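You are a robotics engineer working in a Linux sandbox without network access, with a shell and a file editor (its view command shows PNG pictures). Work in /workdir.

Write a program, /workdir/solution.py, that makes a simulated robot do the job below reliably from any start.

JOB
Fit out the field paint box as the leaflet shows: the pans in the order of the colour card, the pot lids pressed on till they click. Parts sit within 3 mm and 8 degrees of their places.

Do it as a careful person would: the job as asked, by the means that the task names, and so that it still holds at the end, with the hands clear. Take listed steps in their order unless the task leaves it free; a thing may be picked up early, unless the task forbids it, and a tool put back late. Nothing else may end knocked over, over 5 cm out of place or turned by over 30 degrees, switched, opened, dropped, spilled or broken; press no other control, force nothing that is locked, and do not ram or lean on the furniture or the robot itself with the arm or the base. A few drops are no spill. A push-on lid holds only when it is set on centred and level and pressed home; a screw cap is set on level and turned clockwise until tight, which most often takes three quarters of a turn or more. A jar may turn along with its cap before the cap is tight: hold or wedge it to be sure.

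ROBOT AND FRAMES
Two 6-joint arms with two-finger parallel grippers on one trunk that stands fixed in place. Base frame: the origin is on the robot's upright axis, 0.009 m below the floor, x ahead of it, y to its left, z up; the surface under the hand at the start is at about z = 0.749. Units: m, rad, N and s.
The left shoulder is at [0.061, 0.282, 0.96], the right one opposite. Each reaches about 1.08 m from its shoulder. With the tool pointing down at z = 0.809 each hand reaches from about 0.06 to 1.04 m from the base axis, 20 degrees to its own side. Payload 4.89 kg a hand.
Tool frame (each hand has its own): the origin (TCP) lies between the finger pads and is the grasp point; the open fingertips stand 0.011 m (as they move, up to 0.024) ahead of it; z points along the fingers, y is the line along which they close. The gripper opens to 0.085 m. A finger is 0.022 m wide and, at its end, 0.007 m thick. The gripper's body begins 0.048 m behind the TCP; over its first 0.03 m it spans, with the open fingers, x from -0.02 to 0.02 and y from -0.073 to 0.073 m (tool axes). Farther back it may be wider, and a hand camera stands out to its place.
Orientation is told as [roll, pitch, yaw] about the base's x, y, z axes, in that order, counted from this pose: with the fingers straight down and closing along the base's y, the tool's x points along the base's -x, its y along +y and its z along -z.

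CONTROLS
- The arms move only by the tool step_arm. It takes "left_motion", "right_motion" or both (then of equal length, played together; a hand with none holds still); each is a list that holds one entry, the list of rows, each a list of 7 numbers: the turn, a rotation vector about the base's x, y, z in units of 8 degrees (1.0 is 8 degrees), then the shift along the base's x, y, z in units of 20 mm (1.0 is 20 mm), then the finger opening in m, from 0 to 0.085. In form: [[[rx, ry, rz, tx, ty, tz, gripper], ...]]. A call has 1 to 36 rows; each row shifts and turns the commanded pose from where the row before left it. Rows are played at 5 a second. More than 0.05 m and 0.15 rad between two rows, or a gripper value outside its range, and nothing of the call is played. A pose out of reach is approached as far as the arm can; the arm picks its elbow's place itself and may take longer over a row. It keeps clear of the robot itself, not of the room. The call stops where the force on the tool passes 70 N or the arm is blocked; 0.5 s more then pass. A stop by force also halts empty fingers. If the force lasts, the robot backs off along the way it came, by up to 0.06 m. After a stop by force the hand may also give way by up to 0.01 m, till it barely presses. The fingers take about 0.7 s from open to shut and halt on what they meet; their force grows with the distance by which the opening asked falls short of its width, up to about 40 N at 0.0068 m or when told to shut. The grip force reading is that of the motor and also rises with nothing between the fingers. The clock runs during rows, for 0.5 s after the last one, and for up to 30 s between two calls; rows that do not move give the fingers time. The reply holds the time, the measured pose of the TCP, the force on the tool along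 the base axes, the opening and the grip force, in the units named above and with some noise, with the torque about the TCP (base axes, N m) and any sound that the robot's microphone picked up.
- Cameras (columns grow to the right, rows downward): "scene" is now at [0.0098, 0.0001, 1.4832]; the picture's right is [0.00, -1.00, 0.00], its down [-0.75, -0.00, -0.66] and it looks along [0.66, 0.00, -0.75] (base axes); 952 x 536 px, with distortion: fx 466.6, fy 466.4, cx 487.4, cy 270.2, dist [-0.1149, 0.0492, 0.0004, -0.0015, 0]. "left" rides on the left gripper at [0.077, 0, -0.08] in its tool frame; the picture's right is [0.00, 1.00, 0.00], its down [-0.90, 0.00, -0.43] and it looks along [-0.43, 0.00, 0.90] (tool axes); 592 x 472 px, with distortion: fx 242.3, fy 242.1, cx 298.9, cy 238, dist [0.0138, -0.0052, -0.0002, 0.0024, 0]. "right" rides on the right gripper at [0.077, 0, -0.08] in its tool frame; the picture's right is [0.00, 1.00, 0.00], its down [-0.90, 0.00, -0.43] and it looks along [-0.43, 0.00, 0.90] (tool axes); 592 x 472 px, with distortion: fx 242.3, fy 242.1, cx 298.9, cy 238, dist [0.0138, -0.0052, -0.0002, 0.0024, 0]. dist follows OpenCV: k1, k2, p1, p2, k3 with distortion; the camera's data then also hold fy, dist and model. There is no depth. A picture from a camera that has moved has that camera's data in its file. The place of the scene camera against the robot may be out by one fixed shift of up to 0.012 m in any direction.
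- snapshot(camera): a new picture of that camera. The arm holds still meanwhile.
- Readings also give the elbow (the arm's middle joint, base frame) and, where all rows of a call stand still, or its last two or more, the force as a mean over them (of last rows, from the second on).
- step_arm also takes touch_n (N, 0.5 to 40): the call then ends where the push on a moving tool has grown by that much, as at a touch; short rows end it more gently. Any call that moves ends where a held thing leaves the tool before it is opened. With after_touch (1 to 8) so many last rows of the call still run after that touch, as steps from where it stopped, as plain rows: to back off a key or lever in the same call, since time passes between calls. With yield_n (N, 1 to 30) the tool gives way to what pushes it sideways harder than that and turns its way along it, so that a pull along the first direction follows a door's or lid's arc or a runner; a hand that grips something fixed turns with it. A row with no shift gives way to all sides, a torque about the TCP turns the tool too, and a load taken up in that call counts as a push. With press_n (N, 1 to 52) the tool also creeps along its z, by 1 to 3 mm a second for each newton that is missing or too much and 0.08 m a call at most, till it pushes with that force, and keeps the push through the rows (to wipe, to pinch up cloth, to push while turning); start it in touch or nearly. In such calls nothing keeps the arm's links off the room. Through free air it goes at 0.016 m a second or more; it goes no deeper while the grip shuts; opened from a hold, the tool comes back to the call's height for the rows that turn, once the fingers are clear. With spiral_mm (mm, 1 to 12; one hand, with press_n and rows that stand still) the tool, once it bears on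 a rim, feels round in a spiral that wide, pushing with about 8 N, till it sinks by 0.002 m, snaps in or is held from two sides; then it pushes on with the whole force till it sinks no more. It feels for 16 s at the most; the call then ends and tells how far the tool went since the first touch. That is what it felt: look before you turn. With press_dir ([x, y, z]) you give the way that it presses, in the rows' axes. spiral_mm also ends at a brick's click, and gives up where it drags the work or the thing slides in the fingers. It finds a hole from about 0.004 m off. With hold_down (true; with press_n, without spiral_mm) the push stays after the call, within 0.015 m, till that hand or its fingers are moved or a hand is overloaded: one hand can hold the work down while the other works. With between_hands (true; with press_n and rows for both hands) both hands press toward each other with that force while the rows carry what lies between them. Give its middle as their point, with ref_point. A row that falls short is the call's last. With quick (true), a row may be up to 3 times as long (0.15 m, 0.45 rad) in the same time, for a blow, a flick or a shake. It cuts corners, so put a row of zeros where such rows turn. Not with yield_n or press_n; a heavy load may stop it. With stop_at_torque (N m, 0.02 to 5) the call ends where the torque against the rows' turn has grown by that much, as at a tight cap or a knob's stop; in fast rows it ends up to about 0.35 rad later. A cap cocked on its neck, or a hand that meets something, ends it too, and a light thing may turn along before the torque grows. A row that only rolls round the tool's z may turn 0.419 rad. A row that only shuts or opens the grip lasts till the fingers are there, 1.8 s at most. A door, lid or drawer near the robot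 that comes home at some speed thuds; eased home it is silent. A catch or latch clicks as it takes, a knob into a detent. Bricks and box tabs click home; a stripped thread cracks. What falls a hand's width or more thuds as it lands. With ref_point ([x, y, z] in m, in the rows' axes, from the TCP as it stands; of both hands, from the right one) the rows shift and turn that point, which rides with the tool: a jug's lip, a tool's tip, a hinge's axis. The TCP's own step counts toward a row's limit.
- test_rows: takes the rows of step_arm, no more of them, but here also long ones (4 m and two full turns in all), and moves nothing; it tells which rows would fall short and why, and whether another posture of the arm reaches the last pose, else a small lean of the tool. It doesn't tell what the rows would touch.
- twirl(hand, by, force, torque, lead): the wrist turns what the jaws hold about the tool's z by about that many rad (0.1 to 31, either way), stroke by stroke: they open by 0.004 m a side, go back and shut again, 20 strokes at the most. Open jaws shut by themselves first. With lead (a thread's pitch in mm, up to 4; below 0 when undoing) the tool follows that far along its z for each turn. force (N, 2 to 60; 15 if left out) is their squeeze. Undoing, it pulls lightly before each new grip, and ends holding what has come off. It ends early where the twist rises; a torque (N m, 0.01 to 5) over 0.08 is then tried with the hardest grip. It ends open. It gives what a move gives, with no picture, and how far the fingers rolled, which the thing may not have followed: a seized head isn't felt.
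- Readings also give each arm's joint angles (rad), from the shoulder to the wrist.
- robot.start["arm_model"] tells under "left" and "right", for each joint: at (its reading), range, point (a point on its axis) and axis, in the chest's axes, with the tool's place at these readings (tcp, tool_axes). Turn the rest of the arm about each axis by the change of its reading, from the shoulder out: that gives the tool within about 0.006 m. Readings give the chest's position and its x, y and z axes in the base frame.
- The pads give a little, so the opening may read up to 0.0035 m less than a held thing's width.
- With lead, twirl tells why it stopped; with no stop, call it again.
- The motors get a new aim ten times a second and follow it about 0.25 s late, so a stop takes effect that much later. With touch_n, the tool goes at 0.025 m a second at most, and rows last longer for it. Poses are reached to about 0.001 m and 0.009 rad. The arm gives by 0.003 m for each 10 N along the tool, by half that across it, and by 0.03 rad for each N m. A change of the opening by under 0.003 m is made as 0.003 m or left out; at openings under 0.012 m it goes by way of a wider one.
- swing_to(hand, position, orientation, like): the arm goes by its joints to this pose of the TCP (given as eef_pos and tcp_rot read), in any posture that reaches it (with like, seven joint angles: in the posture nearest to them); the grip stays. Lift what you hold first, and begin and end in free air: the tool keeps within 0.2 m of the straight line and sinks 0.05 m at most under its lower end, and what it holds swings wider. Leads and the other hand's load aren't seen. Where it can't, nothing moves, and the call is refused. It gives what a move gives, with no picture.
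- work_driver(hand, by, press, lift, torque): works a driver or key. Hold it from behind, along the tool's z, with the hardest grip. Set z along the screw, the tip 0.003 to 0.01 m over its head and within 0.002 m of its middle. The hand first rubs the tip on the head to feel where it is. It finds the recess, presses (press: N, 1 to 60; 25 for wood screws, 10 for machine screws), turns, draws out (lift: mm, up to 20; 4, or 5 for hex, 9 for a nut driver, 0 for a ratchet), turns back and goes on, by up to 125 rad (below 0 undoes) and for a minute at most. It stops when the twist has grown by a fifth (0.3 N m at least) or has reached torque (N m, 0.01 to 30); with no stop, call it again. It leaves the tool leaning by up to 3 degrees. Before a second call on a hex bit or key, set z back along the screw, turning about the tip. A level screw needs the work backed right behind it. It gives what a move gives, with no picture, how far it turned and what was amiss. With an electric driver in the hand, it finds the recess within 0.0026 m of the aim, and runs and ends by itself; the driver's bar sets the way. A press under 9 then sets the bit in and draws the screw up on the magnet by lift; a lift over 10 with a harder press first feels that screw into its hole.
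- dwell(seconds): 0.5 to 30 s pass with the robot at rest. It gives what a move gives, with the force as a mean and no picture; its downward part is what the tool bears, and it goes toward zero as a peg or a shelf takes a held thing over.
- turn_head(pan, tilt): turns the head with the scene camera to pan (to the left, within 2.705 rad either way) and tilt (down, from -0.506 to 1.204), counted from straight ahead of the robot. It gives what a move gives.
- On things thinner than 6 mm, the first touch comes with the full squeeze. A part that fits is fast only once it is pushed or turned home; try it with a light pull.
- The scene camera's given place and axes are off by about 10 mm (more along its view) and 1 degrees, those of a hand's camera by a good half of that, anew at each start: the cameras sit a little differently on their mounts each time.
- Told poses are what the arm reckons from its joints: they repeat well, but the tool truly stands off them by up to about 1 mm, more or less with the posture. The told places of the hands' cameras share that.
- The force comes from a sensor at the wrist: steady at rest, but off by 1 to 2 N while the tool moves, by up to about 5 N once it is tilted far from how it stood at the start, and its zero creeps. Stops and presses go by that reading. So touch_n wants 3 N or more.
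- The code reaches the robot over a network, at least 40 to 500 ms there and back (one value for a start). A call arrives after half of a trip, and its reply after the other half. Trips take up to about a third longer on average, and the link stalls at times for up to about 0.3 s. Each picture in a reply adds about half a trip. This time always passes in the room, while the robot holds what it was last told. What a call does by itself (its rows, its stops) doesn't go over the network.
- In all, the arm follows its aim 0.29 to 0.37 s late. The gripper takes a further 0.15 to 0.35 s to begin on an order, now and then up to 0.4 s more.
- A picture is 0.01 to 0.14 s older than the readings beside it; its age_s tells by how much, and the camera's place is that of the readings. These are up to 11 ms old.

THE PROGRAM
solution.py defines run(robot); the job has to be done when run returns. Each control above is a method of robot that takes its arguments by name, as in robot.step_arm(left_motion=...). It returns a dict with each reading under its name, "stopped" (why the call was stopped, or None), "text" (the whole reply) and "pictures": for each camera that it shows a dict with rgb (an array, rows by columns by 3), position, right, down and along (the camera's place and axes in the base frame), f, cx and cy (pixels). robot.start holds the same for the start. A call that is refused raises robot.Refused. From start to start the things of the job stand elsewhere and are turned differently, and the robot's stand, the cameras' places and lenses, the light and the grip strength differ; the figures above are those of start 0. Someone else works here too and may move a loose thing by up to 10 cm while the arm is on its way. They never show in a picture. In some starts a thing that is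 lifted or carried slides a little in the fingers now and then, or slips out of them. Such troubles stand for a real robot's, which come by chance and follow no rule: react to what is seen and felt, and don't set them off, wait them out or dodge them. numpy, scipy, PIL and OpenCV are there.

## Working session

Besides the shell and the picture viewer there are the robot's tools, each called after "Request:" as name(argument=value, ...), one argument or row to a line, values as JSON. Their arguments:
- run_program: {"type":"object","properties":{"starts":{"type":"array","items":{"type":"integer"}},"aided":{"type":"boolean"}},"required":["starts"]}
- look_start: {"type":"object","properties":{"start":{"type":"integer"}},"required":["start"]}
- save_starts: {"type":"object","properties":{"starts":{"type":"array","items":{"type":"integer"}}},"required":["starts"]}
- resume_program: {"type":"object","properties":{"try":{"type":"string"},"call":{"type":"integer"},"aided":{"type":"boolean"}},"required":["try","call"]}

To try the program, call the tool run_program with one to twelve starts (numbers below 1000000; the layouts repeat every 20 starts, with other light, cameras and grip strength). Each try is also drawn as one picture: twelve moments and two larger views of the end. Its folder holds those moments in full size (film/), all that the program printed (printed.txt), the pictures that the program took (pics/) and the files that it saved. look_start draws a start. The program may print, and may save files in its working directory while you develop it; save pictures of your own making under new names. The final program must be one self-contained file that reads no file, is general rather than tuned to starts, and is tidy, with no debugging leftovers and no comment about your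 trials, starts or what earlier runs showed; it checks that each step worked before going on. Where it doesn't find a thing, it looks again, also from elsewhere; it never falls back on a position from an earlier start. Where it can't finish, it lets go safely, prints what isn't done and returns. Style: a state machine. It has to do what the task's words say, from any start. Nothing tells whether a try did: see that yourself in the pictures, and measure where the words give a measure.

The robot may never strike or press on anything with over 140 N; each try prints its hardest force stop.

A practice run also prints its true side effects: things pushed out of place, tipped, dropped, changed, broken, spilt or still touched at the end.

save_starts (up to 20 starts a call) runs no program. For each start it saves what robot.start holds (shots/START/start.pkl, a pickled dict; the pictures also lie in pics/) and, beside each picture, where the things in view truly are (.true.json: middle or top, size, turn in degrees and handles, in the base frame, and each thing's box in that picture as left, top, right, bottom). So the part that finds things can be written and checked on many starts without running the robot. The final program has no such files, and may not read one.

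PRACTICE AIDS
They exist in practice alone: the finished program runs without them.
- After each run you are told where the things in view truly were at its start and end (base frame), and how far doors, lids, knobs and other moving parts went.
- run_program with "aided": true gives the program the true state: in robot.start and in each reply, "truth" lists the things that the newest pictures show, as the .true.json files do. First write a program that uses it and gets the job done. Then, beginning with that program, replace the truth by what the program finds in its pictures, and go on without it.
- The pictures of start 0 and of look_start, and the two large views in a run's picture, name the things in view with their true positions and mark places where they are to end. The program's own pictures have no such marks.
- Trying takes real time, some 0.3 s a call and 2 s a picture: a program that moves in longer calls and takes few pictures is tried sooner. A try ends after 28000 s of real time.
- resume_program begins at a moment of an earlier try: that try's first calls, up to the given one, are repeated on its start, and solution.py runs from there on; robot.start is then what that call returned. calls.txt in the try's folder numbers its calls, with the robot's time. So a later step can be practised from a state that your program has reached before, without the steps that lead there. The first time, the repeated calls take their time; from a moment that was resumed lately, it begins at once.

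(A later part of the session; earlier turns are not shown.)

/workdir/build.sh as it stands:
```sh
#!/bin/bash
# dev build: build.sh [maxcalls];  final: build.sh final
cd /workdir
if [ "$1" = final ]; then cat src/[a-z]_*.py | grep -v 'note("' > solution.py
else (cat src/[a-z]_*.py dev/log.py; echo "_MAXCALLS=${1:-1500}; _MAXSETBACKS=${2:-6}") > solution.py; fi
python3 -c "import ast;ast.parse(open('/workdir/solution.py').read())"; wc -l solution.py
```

Request:
run_program(
  starts=[45,51,56,68],
)

```text
start 45: the program ran to its end; ended at 836 s after 518 calls; force stops 0; side effects: none; picture: runs/022_start45/film.png
truly, at the start (base frame, m): pan rail middle [0.591, 0.397, 0.754], turned 42.0 degrees; pan rail middle [0.673, -0.213, 0.754], turned 37.0 degrees; yellow watercolour pan middle [0.31, 0.034, 0.748], turned -2.0 degrees; orange watercolour pan middle [0.467, 0.344, 0.757], turned 26.0 degrees; red watercolour pan middle [0.403, -0.312, 0.757], turned 179.0 degrees; pink watercolour pan middle [0.265, 0.241, 0.748], turned 56.0 degrees; purple watercolour pan middle [0.295, -0.029, 0.748], turned 4.0 degrees; blue watercolour pan middle [0.506, -0.122, 0.757], turned 49.0 degrees; teal watercolour pan middle [0.283, 0.112, 0.748], turned 76.0 degrees; green watercolour pan middle [0.569, -0.248, 0.757], turned 177.0 degrees; beige watercolour pan middle [0.249, 0.445, 0.748], turned 14.0 degrees; brown watercolour pan middle [0.446, -0.148, 0.757], turned -180.0 degrees; grey watercolour pan middle [0.356, -0.2, 0.754], turned -74.0 degrees; black watercolour pan middle [0.293, 0.34, 0.753], turned -53.0 degrees; water pot middle [0.493, 0.3, 0.764], turned -91.0 degrees; water pot middle [0.678, -0.084, 0.764], turned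 34.0 degrees
truly, at the end (base frame, m): pan rail middle [0.474, 0.136, 0.76], turned 96.0 degrees; pan rail middle [0.413, 0.129, 0.76], turned 96.0 degrees; yellow watercolour pan middle [0.467, 0.201, 0.766], turned 96.0 degrees; orange watercolour pan middle [0.47, 0.175, 0.766], turned -83.0 degrees; red watercolour pan middle [0.473, 0.149, 0.766], turned -84.0 degrees; pink watercolour pan middle [0.476, 0.122, 0.766], turned 96.0 degrees; purple watercolour pan middle [0.478, 0.097, 0.766], turned 96.0 degrees; blue watercolour pan middle [0.481, 0.071, 0.766], turned 96.0 degrees; teal watercolour pan middle [0.407, 0.194, 0.766], turned 96.0 degrees; green watercolour pan middle [0.409, 0.168, 0.766], turned -84.0 degrees; beige watercolour pan middle [0.412, 0.142, 0.766], turned 97.0 degrees; brown watercolour pan middle [0.415, 0.116, 0.766], turned -84.0 degrees; grey watercolour pan middle [0.418, 0.09, 0.766], turned 96.0 degrees; black watercolour pan middle [0.421, 0.064, 0.766], turned -84.0 degrees; water pot middle [0.428, 0.0, 0.77], turned 6.0 degrees; water pot middle [0.488, 0.007, 0.77], turned 96.0 degrees
The paint box is fitted out.
real 555 cpu 38

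start 51: the program ran to its end; ended at 998 s after 579 calls; force stops 0; side effects: none; picture: runs/022_start51/film.png
truly, at the start (base frame, m): pan rail middle [0.679, 0.334, 0.755], turned -84.0 degrees; pan rail middle [0.769, -0.204, 0.755], turned 121.0 degrees; yellow watercolour pan middle [0.604, -0.338, 0.758], turned 15.0 degrees; orange watercolour pan middle [0.395, 0.431, 0.751], turned 6.0 degrees; red watercolour pan middle [0.416, -0.158, 0.749], turned 117.0 degrees; pink watercolour pan middle [0.397, 0.18, 0.749], turned -98.0 degrees; purple watercolour pan middle [0.469, 0.487, 0.751], turned -77.0 degrees; blue watercolour pan middle [0.415, -0.21, 0.749], turned -77.0 degrees; teal watercolour pan middle [0.478, 0.378, 0.758], turned 80.0 degrees; green watercolour pan middle [0.576, -0.235, 0.758], turned -89.0 degrees; beige watercolour pan middle [0.429, 0.37, 0.758], turned 167.0 degrees; brown watercolour pan middle [0.407, -0.099, 0.749], turned 110.0 degrees; grey watercolour pan middle [0.51, -0.24, 0.758], turned -78.0 degrees; black watercolour pan middle [0.569, 0.425, 0.758], turned 117.0 degrees; water pot middle [0.617, 0.274, 0.765], turned -20.0 degrees; water pot middle [0.667, -0.169, 0.765], turned 132.0 degrees
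truly, at the end (base frame, m): pan rail middle [0.586, 0.1, 0.761], turned 94.0 degrees; pan rail middle [0.526, 0.096, 0.761], turned -86.0 degrees; yellow watercolour pan middle [0.582, 0.165, 0.767], turned 94.0 degrees; orange watercolour pan middle [0.584, 0.139, 0.767], turned -85.0 degrees; red watercolour pan middle [0.586, 0.114, 0.767], turned -86.0 degrees; pink watercolour pan middle [0.588, 0.087, 0.767], turned -86.0 degrees; purple watercolour pan middle [0.59, 0.061, 0.767], turned -86.0 degrees; blue watercolour pan middle [0.592, 0.036, 0.767], turned 94.0 degrees; teal watercolour pan middle [0.521, 0.16, 0.767], turned 94.0 degrees; green watercolour pan middle [0.523, 0.134, 0.767], turned 94.0 degrees; beige watercolour pan middle [0.525, 0.109, 0.767], turned -86.0 degrees; brown watercolour pan middle [0.527, 0.083, 0.767], turned -86.0 degrees; grey watercolour pan middle [0.529, 0.057, 0.767], turned 94.0 degrees; black watercolour pan middle [0.53, 0.031, 0.767], turned -86.0 degrees; water pot middle [0.535, -0.034, 0.771], turned 94.0 degrees; water pot middle [0.596, -0.029, 0.771], turned -176.0 degrees
INSERT: the right arm stopped in row 10 (right hand): the held thing left the tool; the commanded pose is now the measured one
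INSERT: the left arm stopped in row 4 (left hand): the held thing left the tool; the commanded pose is now the measured one
The paint box is fitted out.
real 648 cpu 62

start 56: the program ran to its end; ended at 940 s after 499 calls; force stops 0; side effects: none; picture: runs/022_start56/film.png
truly, at the start (base frame, m): pan rail middle [0.811, 0.245, 0.761], turned 61.0 degrees; pan rail middle [0.762, -0.343, 0.761], turned 3.0 degrees; yellow watercolour pan middle [0.442, -0.148, 0.755], turned -24.0 degrees; orange watercolour pan middle [0.54, 0.179, 0.764], turned 139.0 degrees; red watercolour pan middle [0.455, -0.084, 0.755], turned -73.0 degrees; pink watercolour pan middle [0.626, 0.261, 0.764], turned -8.0 degrees; purple watercolour pan middle [0.517, 0.383, 0.755], turned -120.0 degrees; blue watercolour pan middle [0.546, -0.174, 0.764], turned 57.0 degrees; teal watercolour pan middle [0.47, 0.031, 0.755], turned -120.0 degrees; green watercolour pan middle [0.463, -0.342, 0.764], turned 54.0 degrees; beige watercolour pan middle [0.716, 0.33, 0.764], turned -105.0 degrees; brown watercolour pan middle [0.569, -0.401, 0.764], turned -81.0 degrees; grey watercolour pan middle [0.511, -0.301, 0.764], turned -89.0 degrees; black watercolour pan middle [0.678, 0.4, 0.761], turned 124.0 degrees; water pot middle [0.703, 0.19, 0.771], turned -73.0 degrees; water pot middle [0.744, -0.265, 0.771], turned -163.0 degrees
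truly, at the end (base frame, m): pan rail middle [0.651, 0.019, 0.767], turned 83.0 degrees; pan rail middle [0.59, 0.026, 0.767], turned 83.0 degrees; yellow watercolour pan middle [0.659, 0.083, 0.773], turned 83.0 degrees; orange watercolour pan middle [0.656, 0.057, 0.773], turned -97.0 degrees; red watercolour pan middle [0.652, 0.031, 0.773], turned 83.0 degrees; pink watercolour pan middle [0.65, 0.006, 0.773], turned 83.0 degrees; purple watercolour pan middle [0.647, -0.02, 0.773], turned -97.0 degrees; blue watercolour pan middle [0.643, -0.046, 0.773], turned -97.0 degrees; teal watercolour pan middle [0.598, 0.09, 0.773], turned -97.0 degrees; green watercolour pan middle [0.595, 0.065, 0.773], turned 83.0 degrees; beige watercolour pan middle [0.592, 0.039, 0.773], turned -96.0 degrees; brown watercolour pan middle [0.589, 0.013, 0.773], turned 83.0 degrees; grey watercolour pan middle [0.586, -0.013, 0.773], turned 83.0 degrees; black watercolour pan middle [0.583, -0.038, 0.773], turned -97.0 degrees; water pot middle [0.575, -0.103, 0.777], turned -7.0 degrees; water pot middle [0.635, -0.11, 0.777], turned -97.0 degrees
INSERT: the left arm stopped in row 7 (left hand): the held thing left the tool; the commanded pose is now the measured one
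PICK: the right arm stopped in row 4 (right hand): the held thing left the tool; the commanded pose is now the measured one
INSERT: the left arm stopped in row 8 (left hand): the held thing left the tool; the commanded pose is now the measured one
The paint box is fitted out.
real 689 cpu 116

start 68: the program ran to its end; ended at 937 s after 450 calls; force stops 0; side effects: none; picture: runs/022_start68/film.png
truly, at the start (base frame, m): pan rail middle [0.749, 0.268, 0.761], turned 75.0 degrees; pan rail middle [0.683, -0.368, 0.761], turned 134.0 degrees; yellow watercolour pan middle [0.376, -0.205, 0.755], turned 107.0 degrees; orange watercolour pan middle [0.459, 0.332, 0.764], turned 33.0 degrees; red watercolour pan middle [0.433, -0.375, 0.764], turned -164.0 degrees; pink watercolour pan middle [0.548, 0.36, 0.764], turned -153.0 degrees; purple watercolour pan middle [0.466, 0.259, 0.764], turned -110.0 degrees; blue watercolour pan middle [0.556, -0.229, 0.764], turned 46.0 degrees; teal watercolour pan middle [0.4, 0.163, 0.755], turned -37.0 degrees; green watercolour pan middle [0.531, -0.292, 0.764], turned -95.0 degrees; beige watercolour pan middle [0.392, 0.073, 0.755], turned -172.0 degrees; brown watercolour pan middle [0.397, -0.112, 0.755], turned 120.0 degrees; grey watercolour pan middle [0.439, -0.31, 0.764], turned 4.0 degrees; black watercolour pan middle [0.385, -0.008, 0.755], turned 93.0 degrees; water pot middle [0.621, 0.2, 0.771], turned -99.0 degrees; water pot middle [0.674, -0.227, 0.771], turned -157.0 degrees
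truly, at the end (base frame, m): pan rail middle [0.578, 0.041, 0.767], turned 88.0 degrees; pan rail middle [0.517, 0.043, 0.767], turned -92.0 degrees; yellow watercolour pan middle [0.581, 0.105, 0.773], turned -92.0 degrees; orange watercolour pan middle [0.58, 0.08, 0.773], turned 88.0 degrees; red watercolour pan middle [0.579, 0.054, 0.773], turned -92.0 degrees; pink watercolour pan middle [0.578, 0.027, 0.773], turned -92.0 degrees; purple watercolour pan middle [0.577, 0.001, 0.773], turned -92.0 degrees; blue watercolour pan middle [0.576, -0.024, 0.773], turned 88.0 degrees; teal watercolour pan middle [0.52, 0.108, 0.773], turned 88.0 degrees; green watercolour pan middle [0.519, 0.082, 0.773], turned -92.0 degrees; beige watercolour pan middle [0.518, 0.056, 0.773], turned -92.0 degrees; brown watercolour pan middle [0.517, 0.03, 0.773], turned -92.0 degrees; grey watercolour pan middle [0.516, 0.004, 0.773], turned 88.0 degrees; black watercolour pan middle [0.515, -0.021, 0.773], turned -92.0 degrees; water pot middle [0.512, -0.087, 0.777], turned -2.0 degrees; water pot middle [0.573, -0.089, 0.777], turned -92.0 degrees
PICK: the pan is not where it was
INSERT: the left arm stopped in row 6 (left hand): the held thing left the tool; the commanded pose is now the measured one
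The paint box is fitted out.
real 700 cpu 153
```

```bash
cd /workdir/dev && export OMP_NUM_THREADS=1 && python3 s.py 022
```

```text
== 022_start45
   36 found pan 0.96 [-112.73 256.79 -2.88] 17.68
   36 found rail 0.85 [190.06 280.66 -2.51] 0.00
   70 found pan 0.99 [-107.73 -287.24 -1.91] 25.57
   117 plan pan 2 of the card left yaw -64.31 lean 0.00 aside 0
   140 aside 0.99 [-0.48 -0.15 0.42]
   248 plan pan 9 of the card left yaw 14.00 lean 20.00 aside 2
   271 aside 0.99 [-0.40 0.22 0.38]
   305 plan pan 11 of the card right yaw 16.01 lean 7.22 aside 3
   328 aside 1.00 [-0.30 0.04 0.13]
   351 plan pan 12 of the card left yaw 37.80 lean 21.73 aside 6
   374 aside 0.97 [-0.06 -0.60 0.09]
   418 sits near pot 1 0.67 [-0.27 -0.18 -0.33 -0.74 0.21 -0.14]
   482 gripped -1.30 24.80 [-1.40 -0.80 3.90] [0.13 -0.47 0.70]
   518 ## The paint box is fitted out.
   518 ## real 555 cpu 38
== 022_start51
   36 found pan 0.93 [-43.39 428.65 -5.65] 90.00
   36 found pan 0.93 [-121.29 377.37 -5.76] 90.00
   70 found rail 0.87 [206.02 -283.05 -2.14] 0.00
   107 top [[0.42 105.31] [1.00 101.30]]
   109 plan None left yaw -76.93 lean 0.00 aside 1
   132 aside 0.94 [0.54 -0.30 0.38]
   138 top [[1.00 102.19] [0.09 103.43]]
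   140 plan None left yaw -89.80 lean 55.00 aside 0
   163 aside 1.00 [-0.15 0.41 -0.44]
   169 top [[0.05 115.45] [1.00 27.38]]
   171 plan None left yaw 20.25 lean 0.00 aside 0
   194 aside 0.94 [0.58 0.33 0.50]
   200 top [[1.00 102.34] [0.07 103.93]]
   202 plan None left yaw -90.40 lean 55.00 aside 0
   225 aside 0.98 [0.27 -0.65 0.38]
   234 ## INSERT: the right arm stopped in row 10 (right hand): the held thing left the tool
   248 found pan 0.99 [35.04 -245.35 0.82] 0.00
   440 sits far pot 1 0.66 [-0.08 0.11 -0.23 -0.46 0.28 -1.14]
   450 in hand 0.66 [0.27 0.00 1.34 0.02 -0.08 -0.10]
   452 lowered [0.12 -0.61 3.19] [-0.30 0.80 0.40] True
   453 nudge {'yield_n': 2} [-0.07 -0.44 -0.41] [-2.80 3.00 9.00]
   486 ## INSERT: the left arm stopped in row 4 (left hand): the held thing left the tool
   500 found lid 1.00 [202.20 292.39 -1.63] 0.00
   542 gripped -1.20 21.10 [0.00 1.00 0.60] [0.53 -0.04 -0.10]
   546 in hand 0.62 [-0.04 -0.08 0.00 -0.00 0.01 0.08]
   548 lowered [0.15 -0.68 2.91] [0.20 0.20 -0.60] True
   549 nudge {'yield_n': 2} [0.06 -0.94 0.01] [-1.50 -0.10 11.20]
   579 ## The paint box is fitted out.
   579 ## real 648 cpu 62
== 022_start56
   36 found pan 0.89 [27.28 416.24 -1.49] 27.81
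   82 lowered [-0.31 -0.21 1.65] [0.50 0.50 -1.10] True
   83 nudge {'yield_n': 2} [0.04 -0.30 -0.35] [0.80 1.60 11.30]
   154 ## INSERT: the left arm stopped in row 7 (left hand): the held thing left the tool
   168 found pan 1.00 [12.69 178.74 1.21] 0.00
   203 ## PICK: the right arm stopped in row 4 (right hand): the held thing left the tool
   217 found pan 1.00 [-35.74 -170.82 1.72] 0.00
   308 plan pan 12 of the card left yaw 33.25 lean 27.56 aside 5
   331 aside 1.00 [0.99 1.13 0.65]
   370 in hand 0.75 [0.31 0.05 1.65 -0.00 0.03 0.33]
   371 ## INSERT: the left arm stopped in row 8 (left hand): the held thing left the tool
   386 found pot 0.92 [-15.28 -95.68 14.34] 0.00
   398 lowered [0.02 0.42 6.68] [0.30 0.90 0.90] True
   399 nudge {'yield_n': 2} [0.38 0.41 6.08] [0.20 0.60 10.50]
   404 lowered [-0.09 -0.12 5.93] [0.40 0.70 -0.30] True
   405 nudge {'spiral_mm': 3} [-0.80 1.39 1.13] [0.90 0.60 1.40]
   427 lowered [0.37 -0.89 8.06] [1.10 -0.20 0.10] True
   428 nudge {'yield_n': 2} [0.65 -0.73 6.96] [-0.50 -0.90 9.40]
   463 gripped -1.30 16.60 [1.20 -0.10 1.10] [0.46 -0.28 -0.19]
   499 ## The paint box is fitted out.
   499 ## real 689 cpu 116
== 022_start68
   82 lowered [0.35 0.13 2.05] [-0.50 -0.10 0.10] True
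   83 nudge {'yield_n': 2} [0.15 0.09 -0.95] [0.50 1.90 9.30]
   119 pre 0.01 [-0.36 -0.23 -0.00] 1.04
   119 ## PICK: the pan is not where it was
   132 box 1.00 744.43 [-0.55 -1.39 0.04]
   132 found pan 0.99 [-6.60 305.87 1.17] 0.00
   170 ## INSERT: the left arm stopped in row 6 (left hand): the held thing left the tool
   184 box 1.00 2951.03 [-0.51 -1.32 0.01]
   184 found pan 1.00 [12.09 278.54 0.98] 0.00
   195 lowered [-0.07 0.06 2.04] [0.50 0.30 0.50] True
   196 nudge {'yield_n': 2} [-0.02 -0.01 2.03] [0.50 -1.70 10.30]
   199 in hand 0.80 [0.55 0.10 1.86 0.01 -0.03 -0.20]
   243 box 0.98 1360.72 [-0.70 -1.33 0.08]
   383 lowered [0.13 0.28 6.12] [0.00 0.80 0.30] True
   384 nudge {'yield_n': 2} [-0.28 -0.37 1.02] [0.10 0.10 9.80]
   423 box 1.00 97.24 [-0.41 -1.31 0.08]
   450 ## The paint box is fitted out.
   450 ## real 700 cpu 153
```

View /workdir/tmp/a.png

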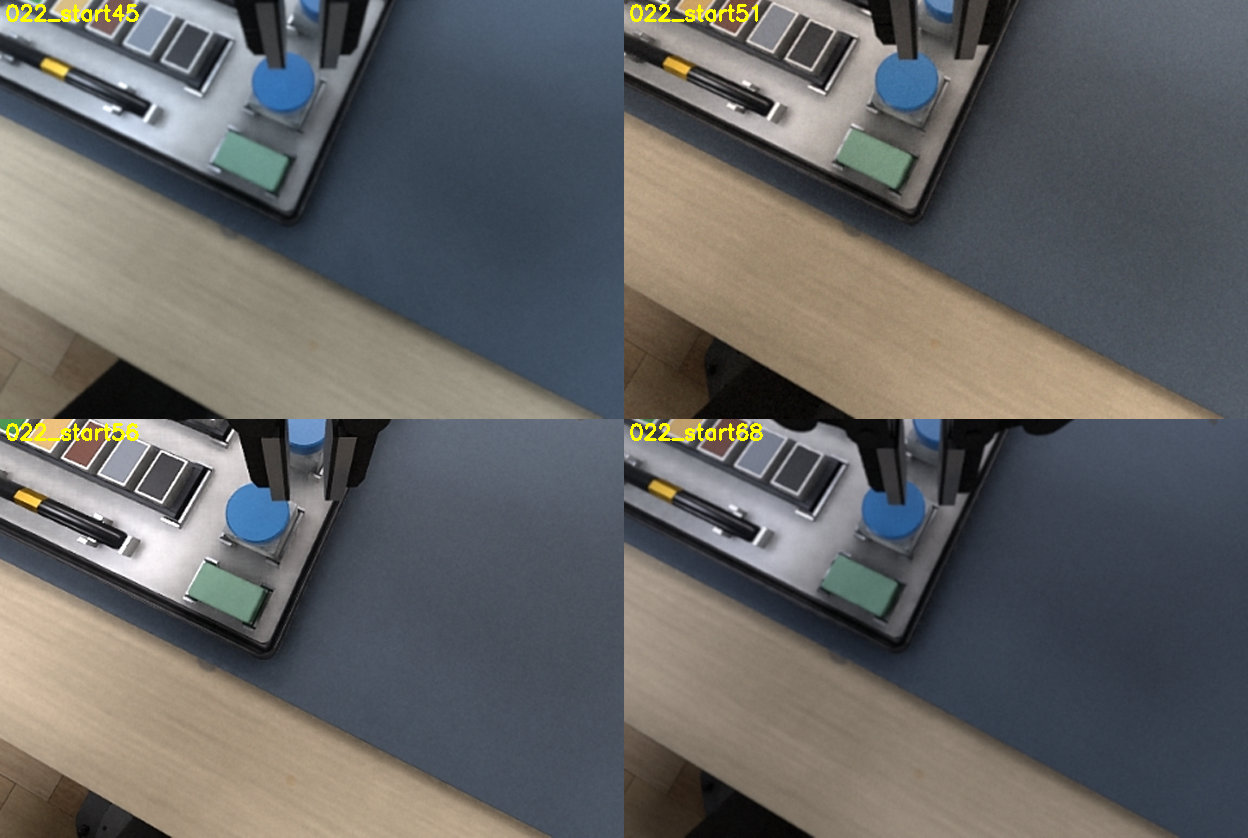

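```bash
cd /workdir && cp -r src tmp/src_022 && ./build.sh final && grep -n "note\|open(\|pickle\|truth\|start [0-9]" solution.py; grep -n "#" solution.py | grep -v '# ---' | cut -c1-170; md5sum solution.py
```

```text
1600 solution.py
88:# An edge model is a table with one row for each sample point of an edge. The columns:
90:LENGTH = 12    # of the piece of edge that the point stands for
91:CONTRAST = 13  # 1: darker inside the outline than outside, -1: lighter, 0: not known
92:ROUNDED = 14   # 1: on a round surface, so seen only as a silhouette
160:# The box's frame lies in the middle of the tray's floor, with x toward the open lid.
178:ELBOW_ROOM = 555 * MM  # to either side of the mat's middle
187:        self.skin, self.tint = np.array(skin) * MM, tint  # where its colour shows, and that colour
188:        self.bite = bite * MM                             # how far down its sides the fingers go
189:        self.squash = squash * MM                         # how far each pad sinks into it
190:        self.hollow = hollow * MM                         # how far another part can sink into its top
191:        self.period = period * DEG                        # the turn about z after which it looks the same
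193:        self.lookalikes = lookalikes                      # moves after which it looks nearly the same
194:        self.handles = handles                            # where along y it can be taken
205:        if self is PAN:  # its white upper face is lighter than anything beside it
270:    bracket: tuple = None  # at either end along y: how far from the middle, and its size
299:    BLACK = 25  # added to brightness in ratios, against the grain in the dark
311:        self.clear = self.whole  # 1 where nothing is in the way
424:    edges[crease, LENGTH] *= 0.4  # the light may leave both of its faces equally bright
526:    share: float = 1.0                         # of its edges that the pictures bore out
527:    tints: list = field(default_factory=list)  # its colour in each picture, where white is 1
528:    length: float = 0.0                        # of its edges in the pictures, in pixels
592:        self.loose = []   # parts
593:        self.seated = []  # seats that have their parts
647:SHIFTS = grid((-16, -16), (17, 17), 2).reshape(-1, 3) * MM  # within a tile
648:SURE = 0.74     # a part is there if the pictures bear out this share of its edges
649:IN_SIGHT = 300  # and if each shows so many pixels of them for a metre of their length
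687:    tips = (leans @ spun).reshape(-1, 3) * [min(1, 35 * MM / kind.size[1]), 1, 1]  # long parts pitch less
733:    if hold[2, 2] > -0.9:  # held aslant, its top may be in the shade
957:            # The arm settles a little off its aim, and the aim drifts: split the difference.
978:    tool: np.ndarray  # in the part's frame
982:    square: bool      # whether the part can go into its seat like this
1003:    leaflet = slab(bench.mat @ shift(0.205) @ turn(y=22 * DEG), (0, -400, -20), (300, 400, 300))  # wherever it stands
1015:    if kind is LID:  # the pads meet it on a line through its middle, so a slanting pad takes it with a corner
1017:    if kind is RAIL and crosswise and cosine > 0.99:  # by the wall between its middle pockets
1106:    TRIES = 8      # at one seat
1107:    DETOURS = 16   # with parts that are tipped over or in the way
1108:    SURVEYS = 5    # for what is missing
1109:    SETBACKS = 40  # in all
1117:        self.hold = None    # the pose of the part in the tool's frame, while it is held
1118:        self.askew = False  # whether it has left that pose for one that is not known
1123:        self.misgrasps = []  # poses of the tool in which it failed to take a part
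1378:            if landing is ...:  # landings are worked out only when their turn comes
1493:        leeway = (3.5 if kind is LID else 1.5) * MM  # a lid stands proud till it is pressed
1575:        carriers = [seat.carrier for seat in bench.seated]  # they sit right if what they carry does
914dbce5ebe312445e19d8c6a2a51fda  solution.py
```

Request:
run_program(
  starts=[100,1201,342,5003,764,2226,887,9109,430,6012],
)

```text
start 100: the program ran to its end; ended at 833 s after 442 calls; force stops 0; side effects: none; picture: runs/023_start100/film.png
truly, at the start (base frame, m): pan rail middle [0.842, 0.298, 0.744], turned -33.0 degrees; pan rail middle [0.742, -0.305, 0.744], turned 89.0 degrees; yellow watercolour pan middle [0.469, -0.132, 0.738], turned 154.0 degrees; orange watercolour pan middle [0.457, 0.245, 0.738], turned 105.0 degrees; red watercolour pan middle [0.573, -0.408, 0.744], turned -128.0 degrees; pink watercolour pan middle [0.638, 0.264, 0.747], turned 92.0 degrees; purple watercolour pan middle [0.454, -0.023, 0.738], turned -24.0 degrees; blue watercolour pan middle [0.586, -0.225, 0.747], turned -178.0 degrees; teal watercolour pan middle [0.577, 0.408, 0.747], turned -138.0 degrees; green watercolour pan middle [0.65, -0.283, 0.747], turned 74.0 degrees; beige watercolour pan middle [0.593, 0.222, 0.747], turned -105.0 degrees; brown watercolour pan middle [0.46, -0.255, 0.738], turned -114.0 degrees; grey watercolour pan middle [0.594, -0.293, 0.747], turned -89.0 degrees; black watercolour pan middle [0.553, 0.322, 0.747], turned 29.0 degrees; water pot middle [0.689, 0.326, 0.754], turned -28.0 degrees; water pot middle [0.81, -0.319, 0.754], turned 55.0 degrees
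truly, at the end (base frame, m): pan rail middle [0.646, 0.043, 0.75], turned 90.0 degrees; pan rail middle [0.585, 0.043, 0.75], turned 90.0 degrees; yellow watercolour pan middle [0.646, 0.108, 0.756], turned -90.0 degrees; orange watercolour pan middle [0.647, 0.081, 0.756], turned -90.0 degrees; red watercolour pan middle [0.646, 0.056, 0.756], turned -90.0 degrees; pink watercolour pan middle [0.646, 0.03, 0.756], turned -90.0 degrees; purple watercolour pan middle [0.646, 0.004, 0.756], turned 90.0 degrees; blue watercolour pan middle [0.646, -0.022, 0.756], turned -90.0 degrees; teal watercolour pan middle [0.586, 0.108, 0.756], turned -90.0 degrees; green watercolour pan middle [0.586, 0.081, 0.756], turned 90.0 degrees; beige watercolour pan middle [0.585, 0.056, 0.756], turned -90.0 degrees; brown watercolour pan middle [0.586, 0.03, 0.756], turned -90.0 degrees; grey watercolour pan middle [0.585, 0.004, 0.756], turned 90.0 degrees; black watercolour pan middle [0.585, -0.022, 0.756], turned 90.0 degrees; water pot middle [0.585, -0.087, 0.76], turned 90.0 degrees; water pot middle [0.646, -0.088, 0.76], turned 180.0 degrees
The paint box is fitted out.

start 1201: the program ran to its end; ended at 919 s after 530 calls; force stops 0; side effects: none; picture: runs/023_start1201/film.png
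truly, at the start (base frame, m): pan rail middle [0.662, 0.306, 0.743], turned 38.0 degrees; pan rail middle [0.706, -0.349, 0.743], turned -98.0 degrees; yellow watercolour pan middle [0.517, -0.272, 0.746], turned -112.0 degrees; orange watercolour pan middle [0.473, 0.317, 0.746], turned -172.0 degrees; red watercolour pan middle [0.36, -0.289, 0.737], turned -71.0 degrees; pink watercolour pan middle [0.471, 0.138, 0.746], turned 159.0 degrees; purple watercolour pan middle [0.4, 0.008, 0.737], turned 119.0 degrees; blue watercolour pan middle [0.445, -0.429, 0.746], turned 77.0 degrees; teal watercolour pan middle [0.56, 0.352, 0.746], turned 95.0 degrees; green watercolour pan middle [0.39, -0.41, 0.744], turned 130.0 degrees; beige watercolour pan middle [0.558, 0.285, 0.746], turned -89.0 degrees; brown watercolour pan middle [0.385, -0.133, 0.737], turned 161.0 degrees; grey watercolour pan middle [0.421, -0.325, 0.746], turned -29.0 degrees; black watercolour pan middle [0.397, 0.077, 0.737], turned -30.0 degrees; water pot middle [0.628, 0.137, 0.753], turned -102.0 degrees; water pot middle [0.625, -0.452, 0.753], turned 87.0 degrees
truly, at the end (base frame, m): pan rail middle [0.577, -0.02, 0.749], turned 85.0 degrees; pan rail middle [0.517, -0.014, 0.749], turned -95.0 degrees; yellow watercolour pan middle [0.583, 0.046, 0.755], turned -95.0 degrees; orange watercolour pan middle [0.581, 0.019, 0.755], turned -95.0 degrees; red watercolour pan middle [0.579, -0.007, 0.755], turned 84.0 degrees; pink watercolour pan middle [0.576, -0.033, 0.755], turned -95.0 degrees; purple watercolour pan middle [0.573, -0.059, 0.755], turned -95.0 degrees; blue watercolour pan middle [0.572, -0.084, 0.755], turned 85.0 degrees; teal watercolour pan middle [0.523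, 0.051, 0.755], turned -95.0 degrees; green watercolour pan middle [0.521, 0.025, 0.755], turned -95.0 degrees; beige watercolour pan middle [0.518, -0.001, 0.755], turned 85.0 degrees; brown watercolour pan middle [0.516, -0.026, 0.755], turned -95.0 degrees; grey watercolour pan middle [0.513, -0.052, 0.755], turned 85.0 degrees; black watercolour pan middle [0.51, -0.078, 0.755], turned 85.0 degrees; water pot middle [0.566, -0.149, 0.759], turned -5.0 degrees; water pot middle [0.505, -0.144, 0.759], turned 175.0 degrees
INSERT: the right arm stopped in row 8 (right hand): the held thing left the tool; the commanded pose is now the measured one
INSERT: the pan 3 of the card does not go in
SET_ASIDE: the right arm stopped in row 7 (right hand): the held thing left the tool; the commanded pose is now the measured one
The paint box is fitted out.

start 342: the program ran to its end; ended at 793 s after 504 calls; force stops 0; side effects: none; picture: runs/023_start342/film.png
truly, at the start (base frame, m): pan rail middle [0.829, 0.198, 0.752], turned 165.0 degrees; pan rail middle [0.73, -0.468, 0.752], turned -5.0 degrees; yellow watercolour pan middle [0.441, -0.307, 0.746], turned 65.0 degrees; orange watercolour pan middle [0.677, 0.203, 0.755], turned 171.0 degrees; red watercolour pan middle [0.447, -0.164, 0.746], turned -153.0 degrees; pink watercolour pan middle [0.465, 0.038, 0.746], turned 139.0 degrees; purple watercolour pan middle [0.665, 0.068, 0.755], turned -9.0 degrees; blue watercolour pan middle [0.445, -0.097, 0.746], turned -169.0 degrees; teal watercolour pan middle [0.676, 0.264, 0.755], turned -166.0 degrees; green watercolour pan middle [0.621, -0.48, 0.755], turned -23.0 degrees; beige watercolour pan middle [0.524, 0.149, 0.755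], turned -111.0 degrees; brown watercolour pan middle [0.414, -0.399, 0.746], turned -176.0 degrees; grey watercolour pan middle [0.523, -0.357, 0.755], turned -83.0 degrees; black watercolour pan middle [0.588, 0.276, 0.755], turned -165.0 degrees; water pot middle [0.789, 0.275, 0.762], turned -140.0 degrees; water pot middle [0.683, -0.33, 0.762], turned -72.0 degrees
truly, at the end (base frame, m): pan rail middle [0.642, -0.072, 0.758], turned -96.0 degrees; pan rail middle [0.581, -0.066, 0.758], turned 84.0 degrees; yellow watercolour pan middle [0.649, -0.008, 0.764], turned 84.0 degrees; orange watercolour pan middle [0.646, -0.033, 0.764], turned -97.0 degrees; red watercolour pan middle [0.643, -0.059, 0.764], turned -97.0 degrees; pink watercolour pan middle [0.64, -0.085, 0.764], turned -96.0 degrees; purple watercolour pan middle [0.637, -0.111, 0.764], turned 84.0 degrees; blue watercolour pan middle [0.635, -0.136, 0.764], turned -96.0 degrees; teal watercolour pan middle [0.588, -0.001, 0.764], turned -96.0 degrees; green watercolour pan middle [0.586, -0.027, 0.764], turned 84.0 degrees; beige watercolour pan middle [0.582, -0.053, 0.764], turned -96.0 degrees; brown watercolour pan middle [0.58, -0.079, 0.764], turned -96.0 degrees; grey watercolour pan middle [0.576, -0.105, 0.764], turned 84.0 degrees; black watercolour pan middle [0.574, -0.131, 0.764], turned -97.0 degrees; water pot middle [0.567, -0.195, 0.768], turned -96.0 degrees; water pot middle [0.627, -0.201, 0.768], turned -6.0 degrees
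PICK: the pan is not where it was
The paint box is fitted out.

start 5003: the program ran to its end; ended at 799 s after 489 calls; force stops 0; side effects: none; picture: runs/023_start5003/film.png
truly, at the start (base frame, m): pan rail middle [0.537, 0.436, 0.757], turned -171.0 degrees; pan rail middle [0.63, -0.225, 0.757], turned -86.0 degrees; yellow watercolour pan middle [0.327, -0.273, 0.751], turned 29.0 degrees; orange watercolour pan middle [0.387, 0.308, 0.76], turned 152.0 degrees; red watercolour pan middle [0.301, -0.047, 0.751], turned -69.0 degrees; pink watercolour pan middle [0.283, 0.142, 0.751], turned 146.0 degrees; purple watercolour pan middle [0.31, 0.364, 0.76], turned -79.0 degrees; blue watercolour pan middle [0.313, -0.133, 0.751], turned 15.0 degrees; teal watercolour pan middle [0.454, 0.232, 0.76], turned -83.0 degrees; green watercolour pan middle [0.479, -0.261, 0.76], turned -97.0 degrees; beige watercolour pan middle [0.367, 0.393, 0.76], turned 135.0 degrees; brown watercolour pan middle [0.553, -0.392, 0.757], turned -174.0 degrees; grey watercolour pan middle [0.411, -0.273, 0.76], turned -69.0 degrees; black watercolour pan middle [0.264, 0.336, 0.751], turned 69.0 degrees; water pot middle [0.575, 0.317, 0.767], turned -133.0 degrees; water pot middle [0.72, -0.247, 0.767], turned 137.0 degrees
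truly, at the end (base frame, m): pan rail middle [0.427, 0.047, 0.763], turned -83.0 degrees; pan rail middle [0.487, 0.054, 0.763], turned 97.0 degrees; yellow watercolour pan middle [0.48, 0.119, 0.769], turned 96.0 degrees; orange watercolour pan middle [0.483, 0.092, 0.769], turned -83.0 degrees; red watercolour pan middle [0.486, 0.067, 0.769], turned 97.0 degrees; pink watercolour pan middle [0.489, 0.041, 0.769], turned -83.0 degrees; purple watercolour pan middle [0.492, 0.015, 0.769], turned -84.0 degrees; blue watercolour pan middle [0.495, -0.011, 0.769], turned 96.0 degrees; teal watercolour pan middle [0.42, 0.112, 0.769], turned 97.0 degrees; green watercolour pan middle [0.422, 0.085, 0.769], turned -83.0 degrees; beige watercolour pan middle [0.426, 0.06, 0.769], turned -83.0 degrees; brown watercolour pan middle [0.428, 0.034, 0.769], turned 97.0 degrees; grey watercolour pan middle [0.431, 0.009, 0.769], turned 97.0 degrees; black watercolour pan middle [0.435, -0.017, 0.769], turned 97.0 degrees; water pot middle [0.442, -0.082, 0.773], turned 7.0 degrees; water pot middle [0.502, -0.074, 0.773], turned -83.0 degrees
The paint box is fitted out.

start 764: the program ran to its end; ended at 788 s after 429 calls; force stops 0; side effects: none; picture: runs/023_start764/film.png
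truly, at the start (base frame, m): pan rail middle [0.823, 0.23, 0.752], turned 152.0 degrees; pan rail middle [0.708, -0.305, 0.752], turned -98.0 degrees; yellow watercolour pan middle [0.395, -0.395, 0.746], turned -90.0 degrees; orange watercolour pan middle [0.669, 0.364, 0.755], turned 127.0 degrees; red watercolour pan middle [0.482, -0.195, 0.755], turned -135.0 degrees; pink watercolour pan middle [0.443, 0.109, 0.746], turned -102.0 degrees; purple watercolour pan middle [0.527, 0.315, 0.755], turned -91.0 degrees; blue watercolour pan middle [0.452, -0.127, 0.75], turned -73.0 degrees; teal watercolour pan middle [0.502, 0.172, 0.755], turned -137.0 degrees; green watercolour pan middle [0.652, -0.33, 0.755], turned -50.0 degrees; beige watercolour pan middle [0.575, 0.302, 0.755], turned -21.0 degrees; brown watercolour pan middle [0.433, -0.02, 0.746], turned -146.0 degrees; grey watercolour pan middle [0.545, -0.296, 0.755], turned -115.0 degrees; black watercolour pan middle [0.556, 0.227, 0.755], turned 13.0 degrees; water pot middle [0.786, 0.144, 0.762], turned 175.0 degrees; water pot middle [0.641, -0.234, 0.762], turned -88.0 degrees
truly, at the end (base frame, m): pan rail middle [0.625, -0.003, 0.758], turned -95.0 degrees; pan rail middle [0.565, 0.003, 0.758], turned -95.0 degrees; yellow watercolour pan middle [0.631, 0.062, 0.764], turned 85.0 degrees; orange watercolour pan middle [0.629, 0.035, 0.764], turned -95.0 degrees; red watercolour pan middle [0.627, 0.01, 0.764], turned -95.0 degrees; pink watercolour pan middle [0.624, -0.016, 0.764], turned -95.0 degrees; purple watercolour pan middle [0.622, -0.042, 0.764], turned -95.0 degrees; blue watercolour pan middle [0.62, -0.068, 0.764], turned 85.0 degrees; teal watercolour pan middle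 [0.571, 0.067, 0.764], turned -95.0 degrees; green watercolour pan middle [0.568, 0.041, 0.764], turned 85.0 degrees; beige watercolour pan middle [0.566, 0.016, 0.764], turned 85.0 degrees; brown watercolour pan middle [0.564, -0.011, 0.764], turned -95.0 degrees; grey watercolour pan middle [0.562, -0.036, 0.764], turned -95.0 degrees; black watercolour pan middle [0.559, -0.063, 0.764], turned 85.0 degrees; water pot middle [0.553, -0.127, 0.768], turned -95.0 degrees; water pot middle [0.614, -0.132, 0.768], turned -5.0 degrees
PICK: the fingers did not close on the rail
The paint box is fitted out.

start 2226: the program ran to its end; ended at 823 s after 450 calls; force stops 0; side effects: none; picture: runs/023_start2226/film.png
truly, at the start (base frame, m): pan rail middle [0.683, 0.308, 0.746], turned -89.0 degrees; pan rail middle [0.661, -0.385, 0.746], turned -96.0 degrees; yellow watercolour pan middle [0.494, -0.431, 0.749], turned 18.0 degrees; orange watercolour pan middle [0.354, -0.092, 0.74], turned 27.0 degrees; red watercolour pan middle [0.49, -0.21, 0.749], turned -5.0 degrees; pink watercolour pan middle [0.364, 0.114, 0.74], turned -25.0 degrees; purple watercolour pan middle [0.424, 0.205, 0.749], turned 178.0 degrees; blue watercolour pan middle [0.354, -0.164, 0.74], turned -136.0 degrees; teal watercolour pan middle [0.51, 0.327, 0.749], turned 178.0 degrees; green watercolour pan middle [0.429, -0.34, 0.749], turned -56.0 degrees; beige watercolour pan middle [0.377, 0.167, 0.74], turned -38.0 degrees; brown watercolour pan middle [0.319, -0.289, 0.74], turned -72.0 degrees; grey watercolour pan middle [0.375, -0.38, 0.749], turned -2.0 degrees; black watercolour pan middle [0.391, 0.293, 0.74], turned -42.0 degrees; water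 pot middle [0.727, 0.117, 0.756], turned -67.0 degrees; water pot middle [0.647, -0.265, 0.756], turned 173.0 degrees
truly, at the end (base frame, m): pan rail middle [0.541, 0.002, 0.752], turned 83.0 degrees; pan rail middle [0.481, 0.009, 0.752], turned -97.0 degrees; yellow watercolour pan middle [0.548, 0.067, 0.758], turned 83.0 degrees; orange watercolour pan middle [0.546, 0.041, 0.758], turned 84.0 degrees; red watercolour pan middle [0.543, 0.016, 0.758], turned 84.0 degrees; pink watercolour pan middle [0.54, -0.011, 0.758], turned 84.0 degrees; purple watercolour pan middle [0.537, -0.037, 0.758], turned -96.0 degrees; blue watercolour pan middle [0.534, -0.063, 0.758], turned -96.0 degrees; teal watercolour pan middle [0.488, 0.073, 0.758], turned -97.0 degrees; green watercolour pan middle [0.486, 0.048, 0.758], turned 83.0 degrees; beige watercolour pan middle [0.482, 0.021, 0.758], turned 84.0 degrees; brown watercolour pan middle [0.48, -0.004, 0.758], turned 83.0 degrees; grey watercolour pan middle [0.477, -0.03, 0.758], turned 83.0 degrees; black watercolour pan middle [0.474, -0.056, 0.758], turned 83.0 degrees; water pot middle [0.466, -0.121, 0.762], turned -6.0 degrees; water pot middle [0.526, -0.127, 0.762], turned -97.0 degrees
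INSERT: the left arm stopped in row 16 (left hand): the held thing left the tool; the commanded pose is now the measured one
INSERT: the left arm stopped in row 7 (left hand): the held thing left the tool; the commanded pose is now the measured one
The paint box is fitted out.

start 887: the program ran to its end; ended at 1136 s after 553 calls; force stops 0; side effects: none; picture: runs/023_start887/film.png
truly, at the start (base frame, m): pan rail middle [0.698, 0.419, 0.762], turned 7.0 degrees; pan rail middle [0.826, -0.223, 0.762], turned -178.0 degrees; yellow watercolour pan middle [0.481, -0.189, 0.756], turned 134.0 degrees; orange watercolour pan middle [0.486, 0.269, 0.765], turned 86.0 degrees; red watercolour pan middle [0.688, -0.349, 0.765], turned 23.0 degrees; pink watercolour pan middle [0.461, 0.15, 0.759], turned 38.0 degrees; purple watercolour pan middle [0.511, 0.407, 0.765], turned 154.0 degrees; blue watercolour pan middle [0.558, -0.168, 0.765], turned 93.0 degrees; teal watercolour pan middle [0.469, 0.067, 0.756], turned 99.0 degrees; green watercolour pan middle [0.597, -0.239, 0.765], turned -38.0 degrees; beige watercolour pan middle [0.578, 0.405, 0.765], turned -54.0 degrees; brown watercolour pan middle [0.443, 0.111, 0.756], turned 111.0 degrees; grey watercolour pan middle [0.626, -0.33, 0.765], turned -149.0 degrees; black watercolour pan middle [0.454, 0.321, 0.762], turned 73.0 degrees; water pot middle [0.731, 0.292, 0.772], turned 155.0 degrees; water pot middle [0.855, -0.155, 0.772], turned 170.0 degrees
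truly, at the end (base frame, m): pan rail middle [0.58, 0.066, 0.768], turned -83.0 degrees; pan rail middle [0.641, 0.072, 0.768], turned -83.0 degrees; yellow watercolour pan middle [0.634, 0.137, 0.774], turned -83.0 degrees; orange watercolour pan middle [0.637, 0.111, 0.774], turned 97.0 degrees; red watercolour pan middle [0.64, 0.085, 0.774], turned 97.0 degrees; pink watercolour pan middle [0.643, 0.059, 0.774], turned -83.0 degrees; purple watercolour pan middle [0.646, 0.034, 0.774], turned -84.0 degrees; blue watercolour pan middle [0.649, 0.008, 0.774], turned 97.0 degrees; teal watercolour pan middle [0.573, 0.13, 0.774], turned -83.0 degrees; green watercolour pan middle [0.576, 0.105, 0.774], turned 97.0 degrees; beige watercolour pan middle [0.579, 0.078, 0.774], turned 96.0 degrees; brown watercolour pan middle [0.582, 0.053, 0.774], turned -83.0 degrees; grey watercolour pan middle [0.585, 0.027, 0.774], turned -84.0 degrees; black watercolour pan middle [0.588, 0.001, 0.774], turned 97.0 degrees; water pot middle [0.596, -0.064, 0.778], turned -83.0 degrees; water pot middle [0.656, -0.056, 0.778], turned -83.0 degrees
INSERT: the left arm stopped in row 17 (left hand): the held thing left the tool; the commanded pose is now the measured one
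PICK: the fingers did not close on the rail
PICK: the right arm stopped in row 4 (right hand): the held thing left the tool; the commanded pose is now the measured one
INSERT: the left arm stopped in row 4 (left hand): the held thing left the tool; the commanded pose is now the measured one
The paint box is fitted out.

start 9109: the program ran to its end; ended at 1028 s after 548 calls; force stops 0; side effects: none; picture: runs/023_start9109/film.png
truly, at the start (base frame, m): pan rail middle [0.841, 0.213, 0.746], turned 134.0 degrees; pan rail middle [0.754, -0.319, 0.746], turned -97.0 degrees; yellow watercolour pan middle [0.666, -0.226, 0.749], turned 121.0 degrees; orange watercolour pan middle [0.552, 0.329, 0.749], turned -75.0 degrees; red watercolour pan middle [0.659, -0.447, 0.749], turned 131.0 degrees; pink watercolour pan middle [0.488, 0.159, 0.74], turned -41.0 degrees; purple watercolour pan middle [0.49, 0.252, 0.74], turned 148.0 degrees; blue watercolour pan middle [0.491, -0.247, 0.744], turned 80.0 degrees; teal watercolour pan middle [0.608, 0.332, 0.749], turned 25.0 degrees; green watercolour pan middle [0.668, -0.374, 0.749], turned -44.0 degrees; beige watercolour pan middle [0.644, 0.203, 0.749], turned -93.0 degrees; brown watercolour pan middle [0.474, -0.108, 0.74], turned -151.0 degrees; grey watercolour pan middle [0.542, -0.345, 0.749], turned -86.0 degrees; black watercolour pan middle [0.514, 0.216, 0.742], turned 168.0 degrees; water pot middle [0.749, 0.116, 0.756], turned -66.0 degrees; water pot middle [0.821, -0.253, 0.756], turned 58.0 degrees
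truly, at the end (base frame, m): pan rail middle [0.665, -0.018, 0.752], turned -94.0 degrees; pan rail middle [0.604, -0.014, 0.752], turned -94.0 degrees; yellow watercolour pan middle [0.669, 0.047, 0.758], turned -94.0 degrees; orange watercolour pan middle [0.668, 0.021, 0.758], turned 86.0 degrees; red watercolour pan middle [0.667, -0.005, 0.758], turned -94.0 degrees; pink watercolour pan middle [0.665, -0.031, 0.758], turned 86.0 degrees; purple watercolour pan middle [0.663, -0.057, 0.758], turned -94.0 degrees; blue watercolour pan middle [0.661, -0.082, 0.758], turned -94.0 degrees; teal watercolour pan middle [0.609, 0.051, 0.758], turned 86.0 degrees; green watercolour pan middle [0.607, 0.024, 0.758], turned 86.0 degrees; beige watercolour pan middle [0.606, -0.001, 0.758], turned -94.0 degrees; brown watercolour pan middle [0.603, -0.027, 0.758], turned -94.0 degrees; grey watercolour pan middle [0.602, -0.053, 0.758], turned 86.0 degrees; black watercolour pan middle [0.6, -0.08, 0.758], turned 86.0 degrees; water pot middle [0.596, -0.144, 0.762], turned -4.0 degrees; water pot middle [0.656, -0.147, 0.762], turned -94.0 degrees
PICK: the pan is not where it was
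INSERT: the right arm stopped in row 15 (right hand): the held thing left the tool; the commanded pose is now the measured one
INSERT: the right arm stopped in row 5 (right hand): the held thing left the tool; the commanded pose is now the measured one
The paint box is fitted out.

start 430: the program ran to its end; ended at 693 s after 408 calls; force stops 0; side effects: none; picture: runs/023_start430/film.png
truly, at the start (base frame, m): pan rail middle [0.83, 0.148, 0.757], turned -165.0 degrees; pan rail middle [0.811, -0.374, 0.757], turned -59.0 degrees; yellow watercolour pan middle [0.481, -0.077, 0.751], turned 23.0 degrees; orange watercolour pan middle [0.493, 0.242, 0.751], turned 95.0 degrees; red watercolour pan middle [0.475, -0.132, 0.751], turned 111.0 degrees; pink watercolour pan middle [0.636, 0.348, 0.76], turned 87.0 degrees; purple watercolour pan middle [0.558, 0.296, 0.76], turned -102.0 degrees; blue watercolour pan middle [0.667, -0.215, 0.76], turned 112.0 degrees; teal watercolour pan middle [0.485, 0.034, 0.751], turned -152.0 degrees; green watercolour pan middle [0.653, -0.33, 0.76], turned -94.0 degrees; beige watercolour pan middle [0.581, 0.245, 0.76], turned -85.0 degrees; brown watercolour pan middle [0.482, -0.202, 0.751], turned 6.0 degrees; grey watercolour pan middle [0.527, -0.352, 0.76], turned 92.0 degrees; black watercolour pan middle [0.511, 0.125, 0.751], turned -17.0 degrees; water pot middle [0.769, 0.232, 0.767], turned 113.0 degrees; water pot middle [0.755, -0.247, 0.767], turned -148.0 degrees
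truly, at the end (base frame, m): pan rail middle [0.673, -0.006, 0.763], turned -91.0 degrees; pan rail middle [0.612, -0.005, 0.763], turned 89.0 degrees; yellow watercolour pan middle [0.674, 0.059, 0.769], turned 88.0 degrees; orange watercolour pan middle [0.673, 0.033, 0.769], turned -91.0 degrees; red watercolour pan middle [0.673, 0.007, 0.769], turned -91.0 degrees; pink watercolour pan middle [0.673, -0.019, 0.769], turned 89.0 degrees; purple watercolour pan middle [0.673, -0.045, 0.769], turned -91.0 degrees; blue watercolour pan middle [0.672, -0.071, 0.769], turned -91.0 degrees; teal watercolour pan middle [0.614, 0.06, 0.769], turned -91.0 degrees; green watercolour pan middle [0.613, 0.034, 0.769], turned -91.0 degrees; beige watercolour pan middle [0.612, 0.009, 0.769], turned 89.0 degrees; brown watercolour pan middle [0.612, -0.018, 0.769], turned 89.0 degrees; grey watercolour pan middle [0.611, -0.044, 0.769], turned -91.0 degrees; black watercolour pan middle [0.611, -0.07, 0.769], turned 89.0 degrees; water pot middle [0.61, -0.135, 0.773], turned 179.0 degrees; water pot middle [0.671, -0.136, 0.773], turned -91.0 degrees
The paint box is fitted out.

start 6012: the program ran to its end; ended at 1058 s after 625 calls; force stops 0; side effects: none; picture: runs/023_start6012/film.png
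truly, at the start (base frame, m): pan rail middle [0.781, 0.172, 0.761], turned -92.0 degrees; pan rail middle [0.741, -0.346, 0.761], turned -97.0 degrees; yellow watercolour pan middle [0.446, -0.226, 0.755], turned -86.0 degrees; orange watercolour pan middle [0.674, 0.134, 0.764], turned -166.0 degrees; red watercolour pan middle [0.433, -0.459, 0.755], turned 111.0 degrees; pink watercolour pan middle [0.599, 0.306, 0.764], turned 81.0 degrees; purple watercolour pan middle [0.647, 0.359, 0.758], turned -120.0 degrees; blue watercolour pan middle [0.547, -0.486, 0.762], turned -154.0 degrees; teal watercolour pan middle [0.62, 0.146, 0.764], turned -151.0 degrees; green watercolour pan middle [0.481, -0.331, 0.762], turned 51.0 degrees; beige watercolour pan middle [0.52, 0.291, 0.759], turned -86.0 degrees; brown watercolour pan middle [0.433, -0.368, 0.755], turned 84.0 degrees; grey watercolour pan middle [0.619, -0.33, 0.764], turned 147.0 degrees; black watercolour pan middle [0.571, 0.171, 0.764], turned -116.0 degrees; water pot middle [0.867, 0.164, 0.771], turned 171.0 degrees; water pot middle [0.845, -0.26, 0.771], turned -105.0 degrees
truly, at the end (base frame, m): pan rail middle [0.655, -0.045, 0.767], turned -94.0 degrees; pan rail middle [0.594, -0.04, 0.767], turned -94.0 degrees; yellow watercolour pan middle [0.66, 0.02, 0.773], turned 86.0 degrees; orange watercolour pan middle [0.658, -0.006, 0.773], turned -94.0 degrees; red watercolour pan middle [0.656, -0.032, 0.773], turned -94.0 degrees; pink watercolour pan middle [0.653, -0.057, 0.773], turned 85.0 degrees; purple watercolour pan middle [0.652, -0.083, 0.773], turned -94.0 degrees; blue watercolour pan middle [0.649, -0.11, 0.773], turned -94.0 degrees; teal watercolour pan middle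 [0.599, 0.024, 0.773], turned -94.0 degrees; green watercolour pan middle [0.597, -0.001, 0.773], turned 86.0 degrees; beige watercolour pan middle [0.595, -0.027, 0.773], turned 86.0 degrees; brown watercolour pan middle [0.593, -0.053, 0.773], turned 86.0 degrees; grey watercolour pan middle [0.591, -0.079, 0.773], turned -94.0 degrees; black watercolour pan middle [0.589, -0.105, 0.773], turned -94.0 degrees; water pot middle [0.584, -0.17, 0.777], turned -94.0 degrees; water pot middle [0.645, -0.174, 0.777], turned -4.0 degrees
INSERT: the left arm stopped in row 10 (left hand): the held thing left the tool; the commanded pose is now the measured one
SET_ASIDE: the left arm stopped in row 14 (left hand): the held thing left the tool; the commanded pose is now the measured one
PICK: the right arm stopped in row 5 (right hand): the held thing left the tool; the commanded pose is now the measured one
PICK: the right arm stopped in row 4 (right hand): the held thing left the tool; the commanded pose is now the measured one
INSERT: the left arm stopped in row 20 (left hand): the held thing left the tool; the commanded pose is now the measured one
The paint box is fitted out.
```

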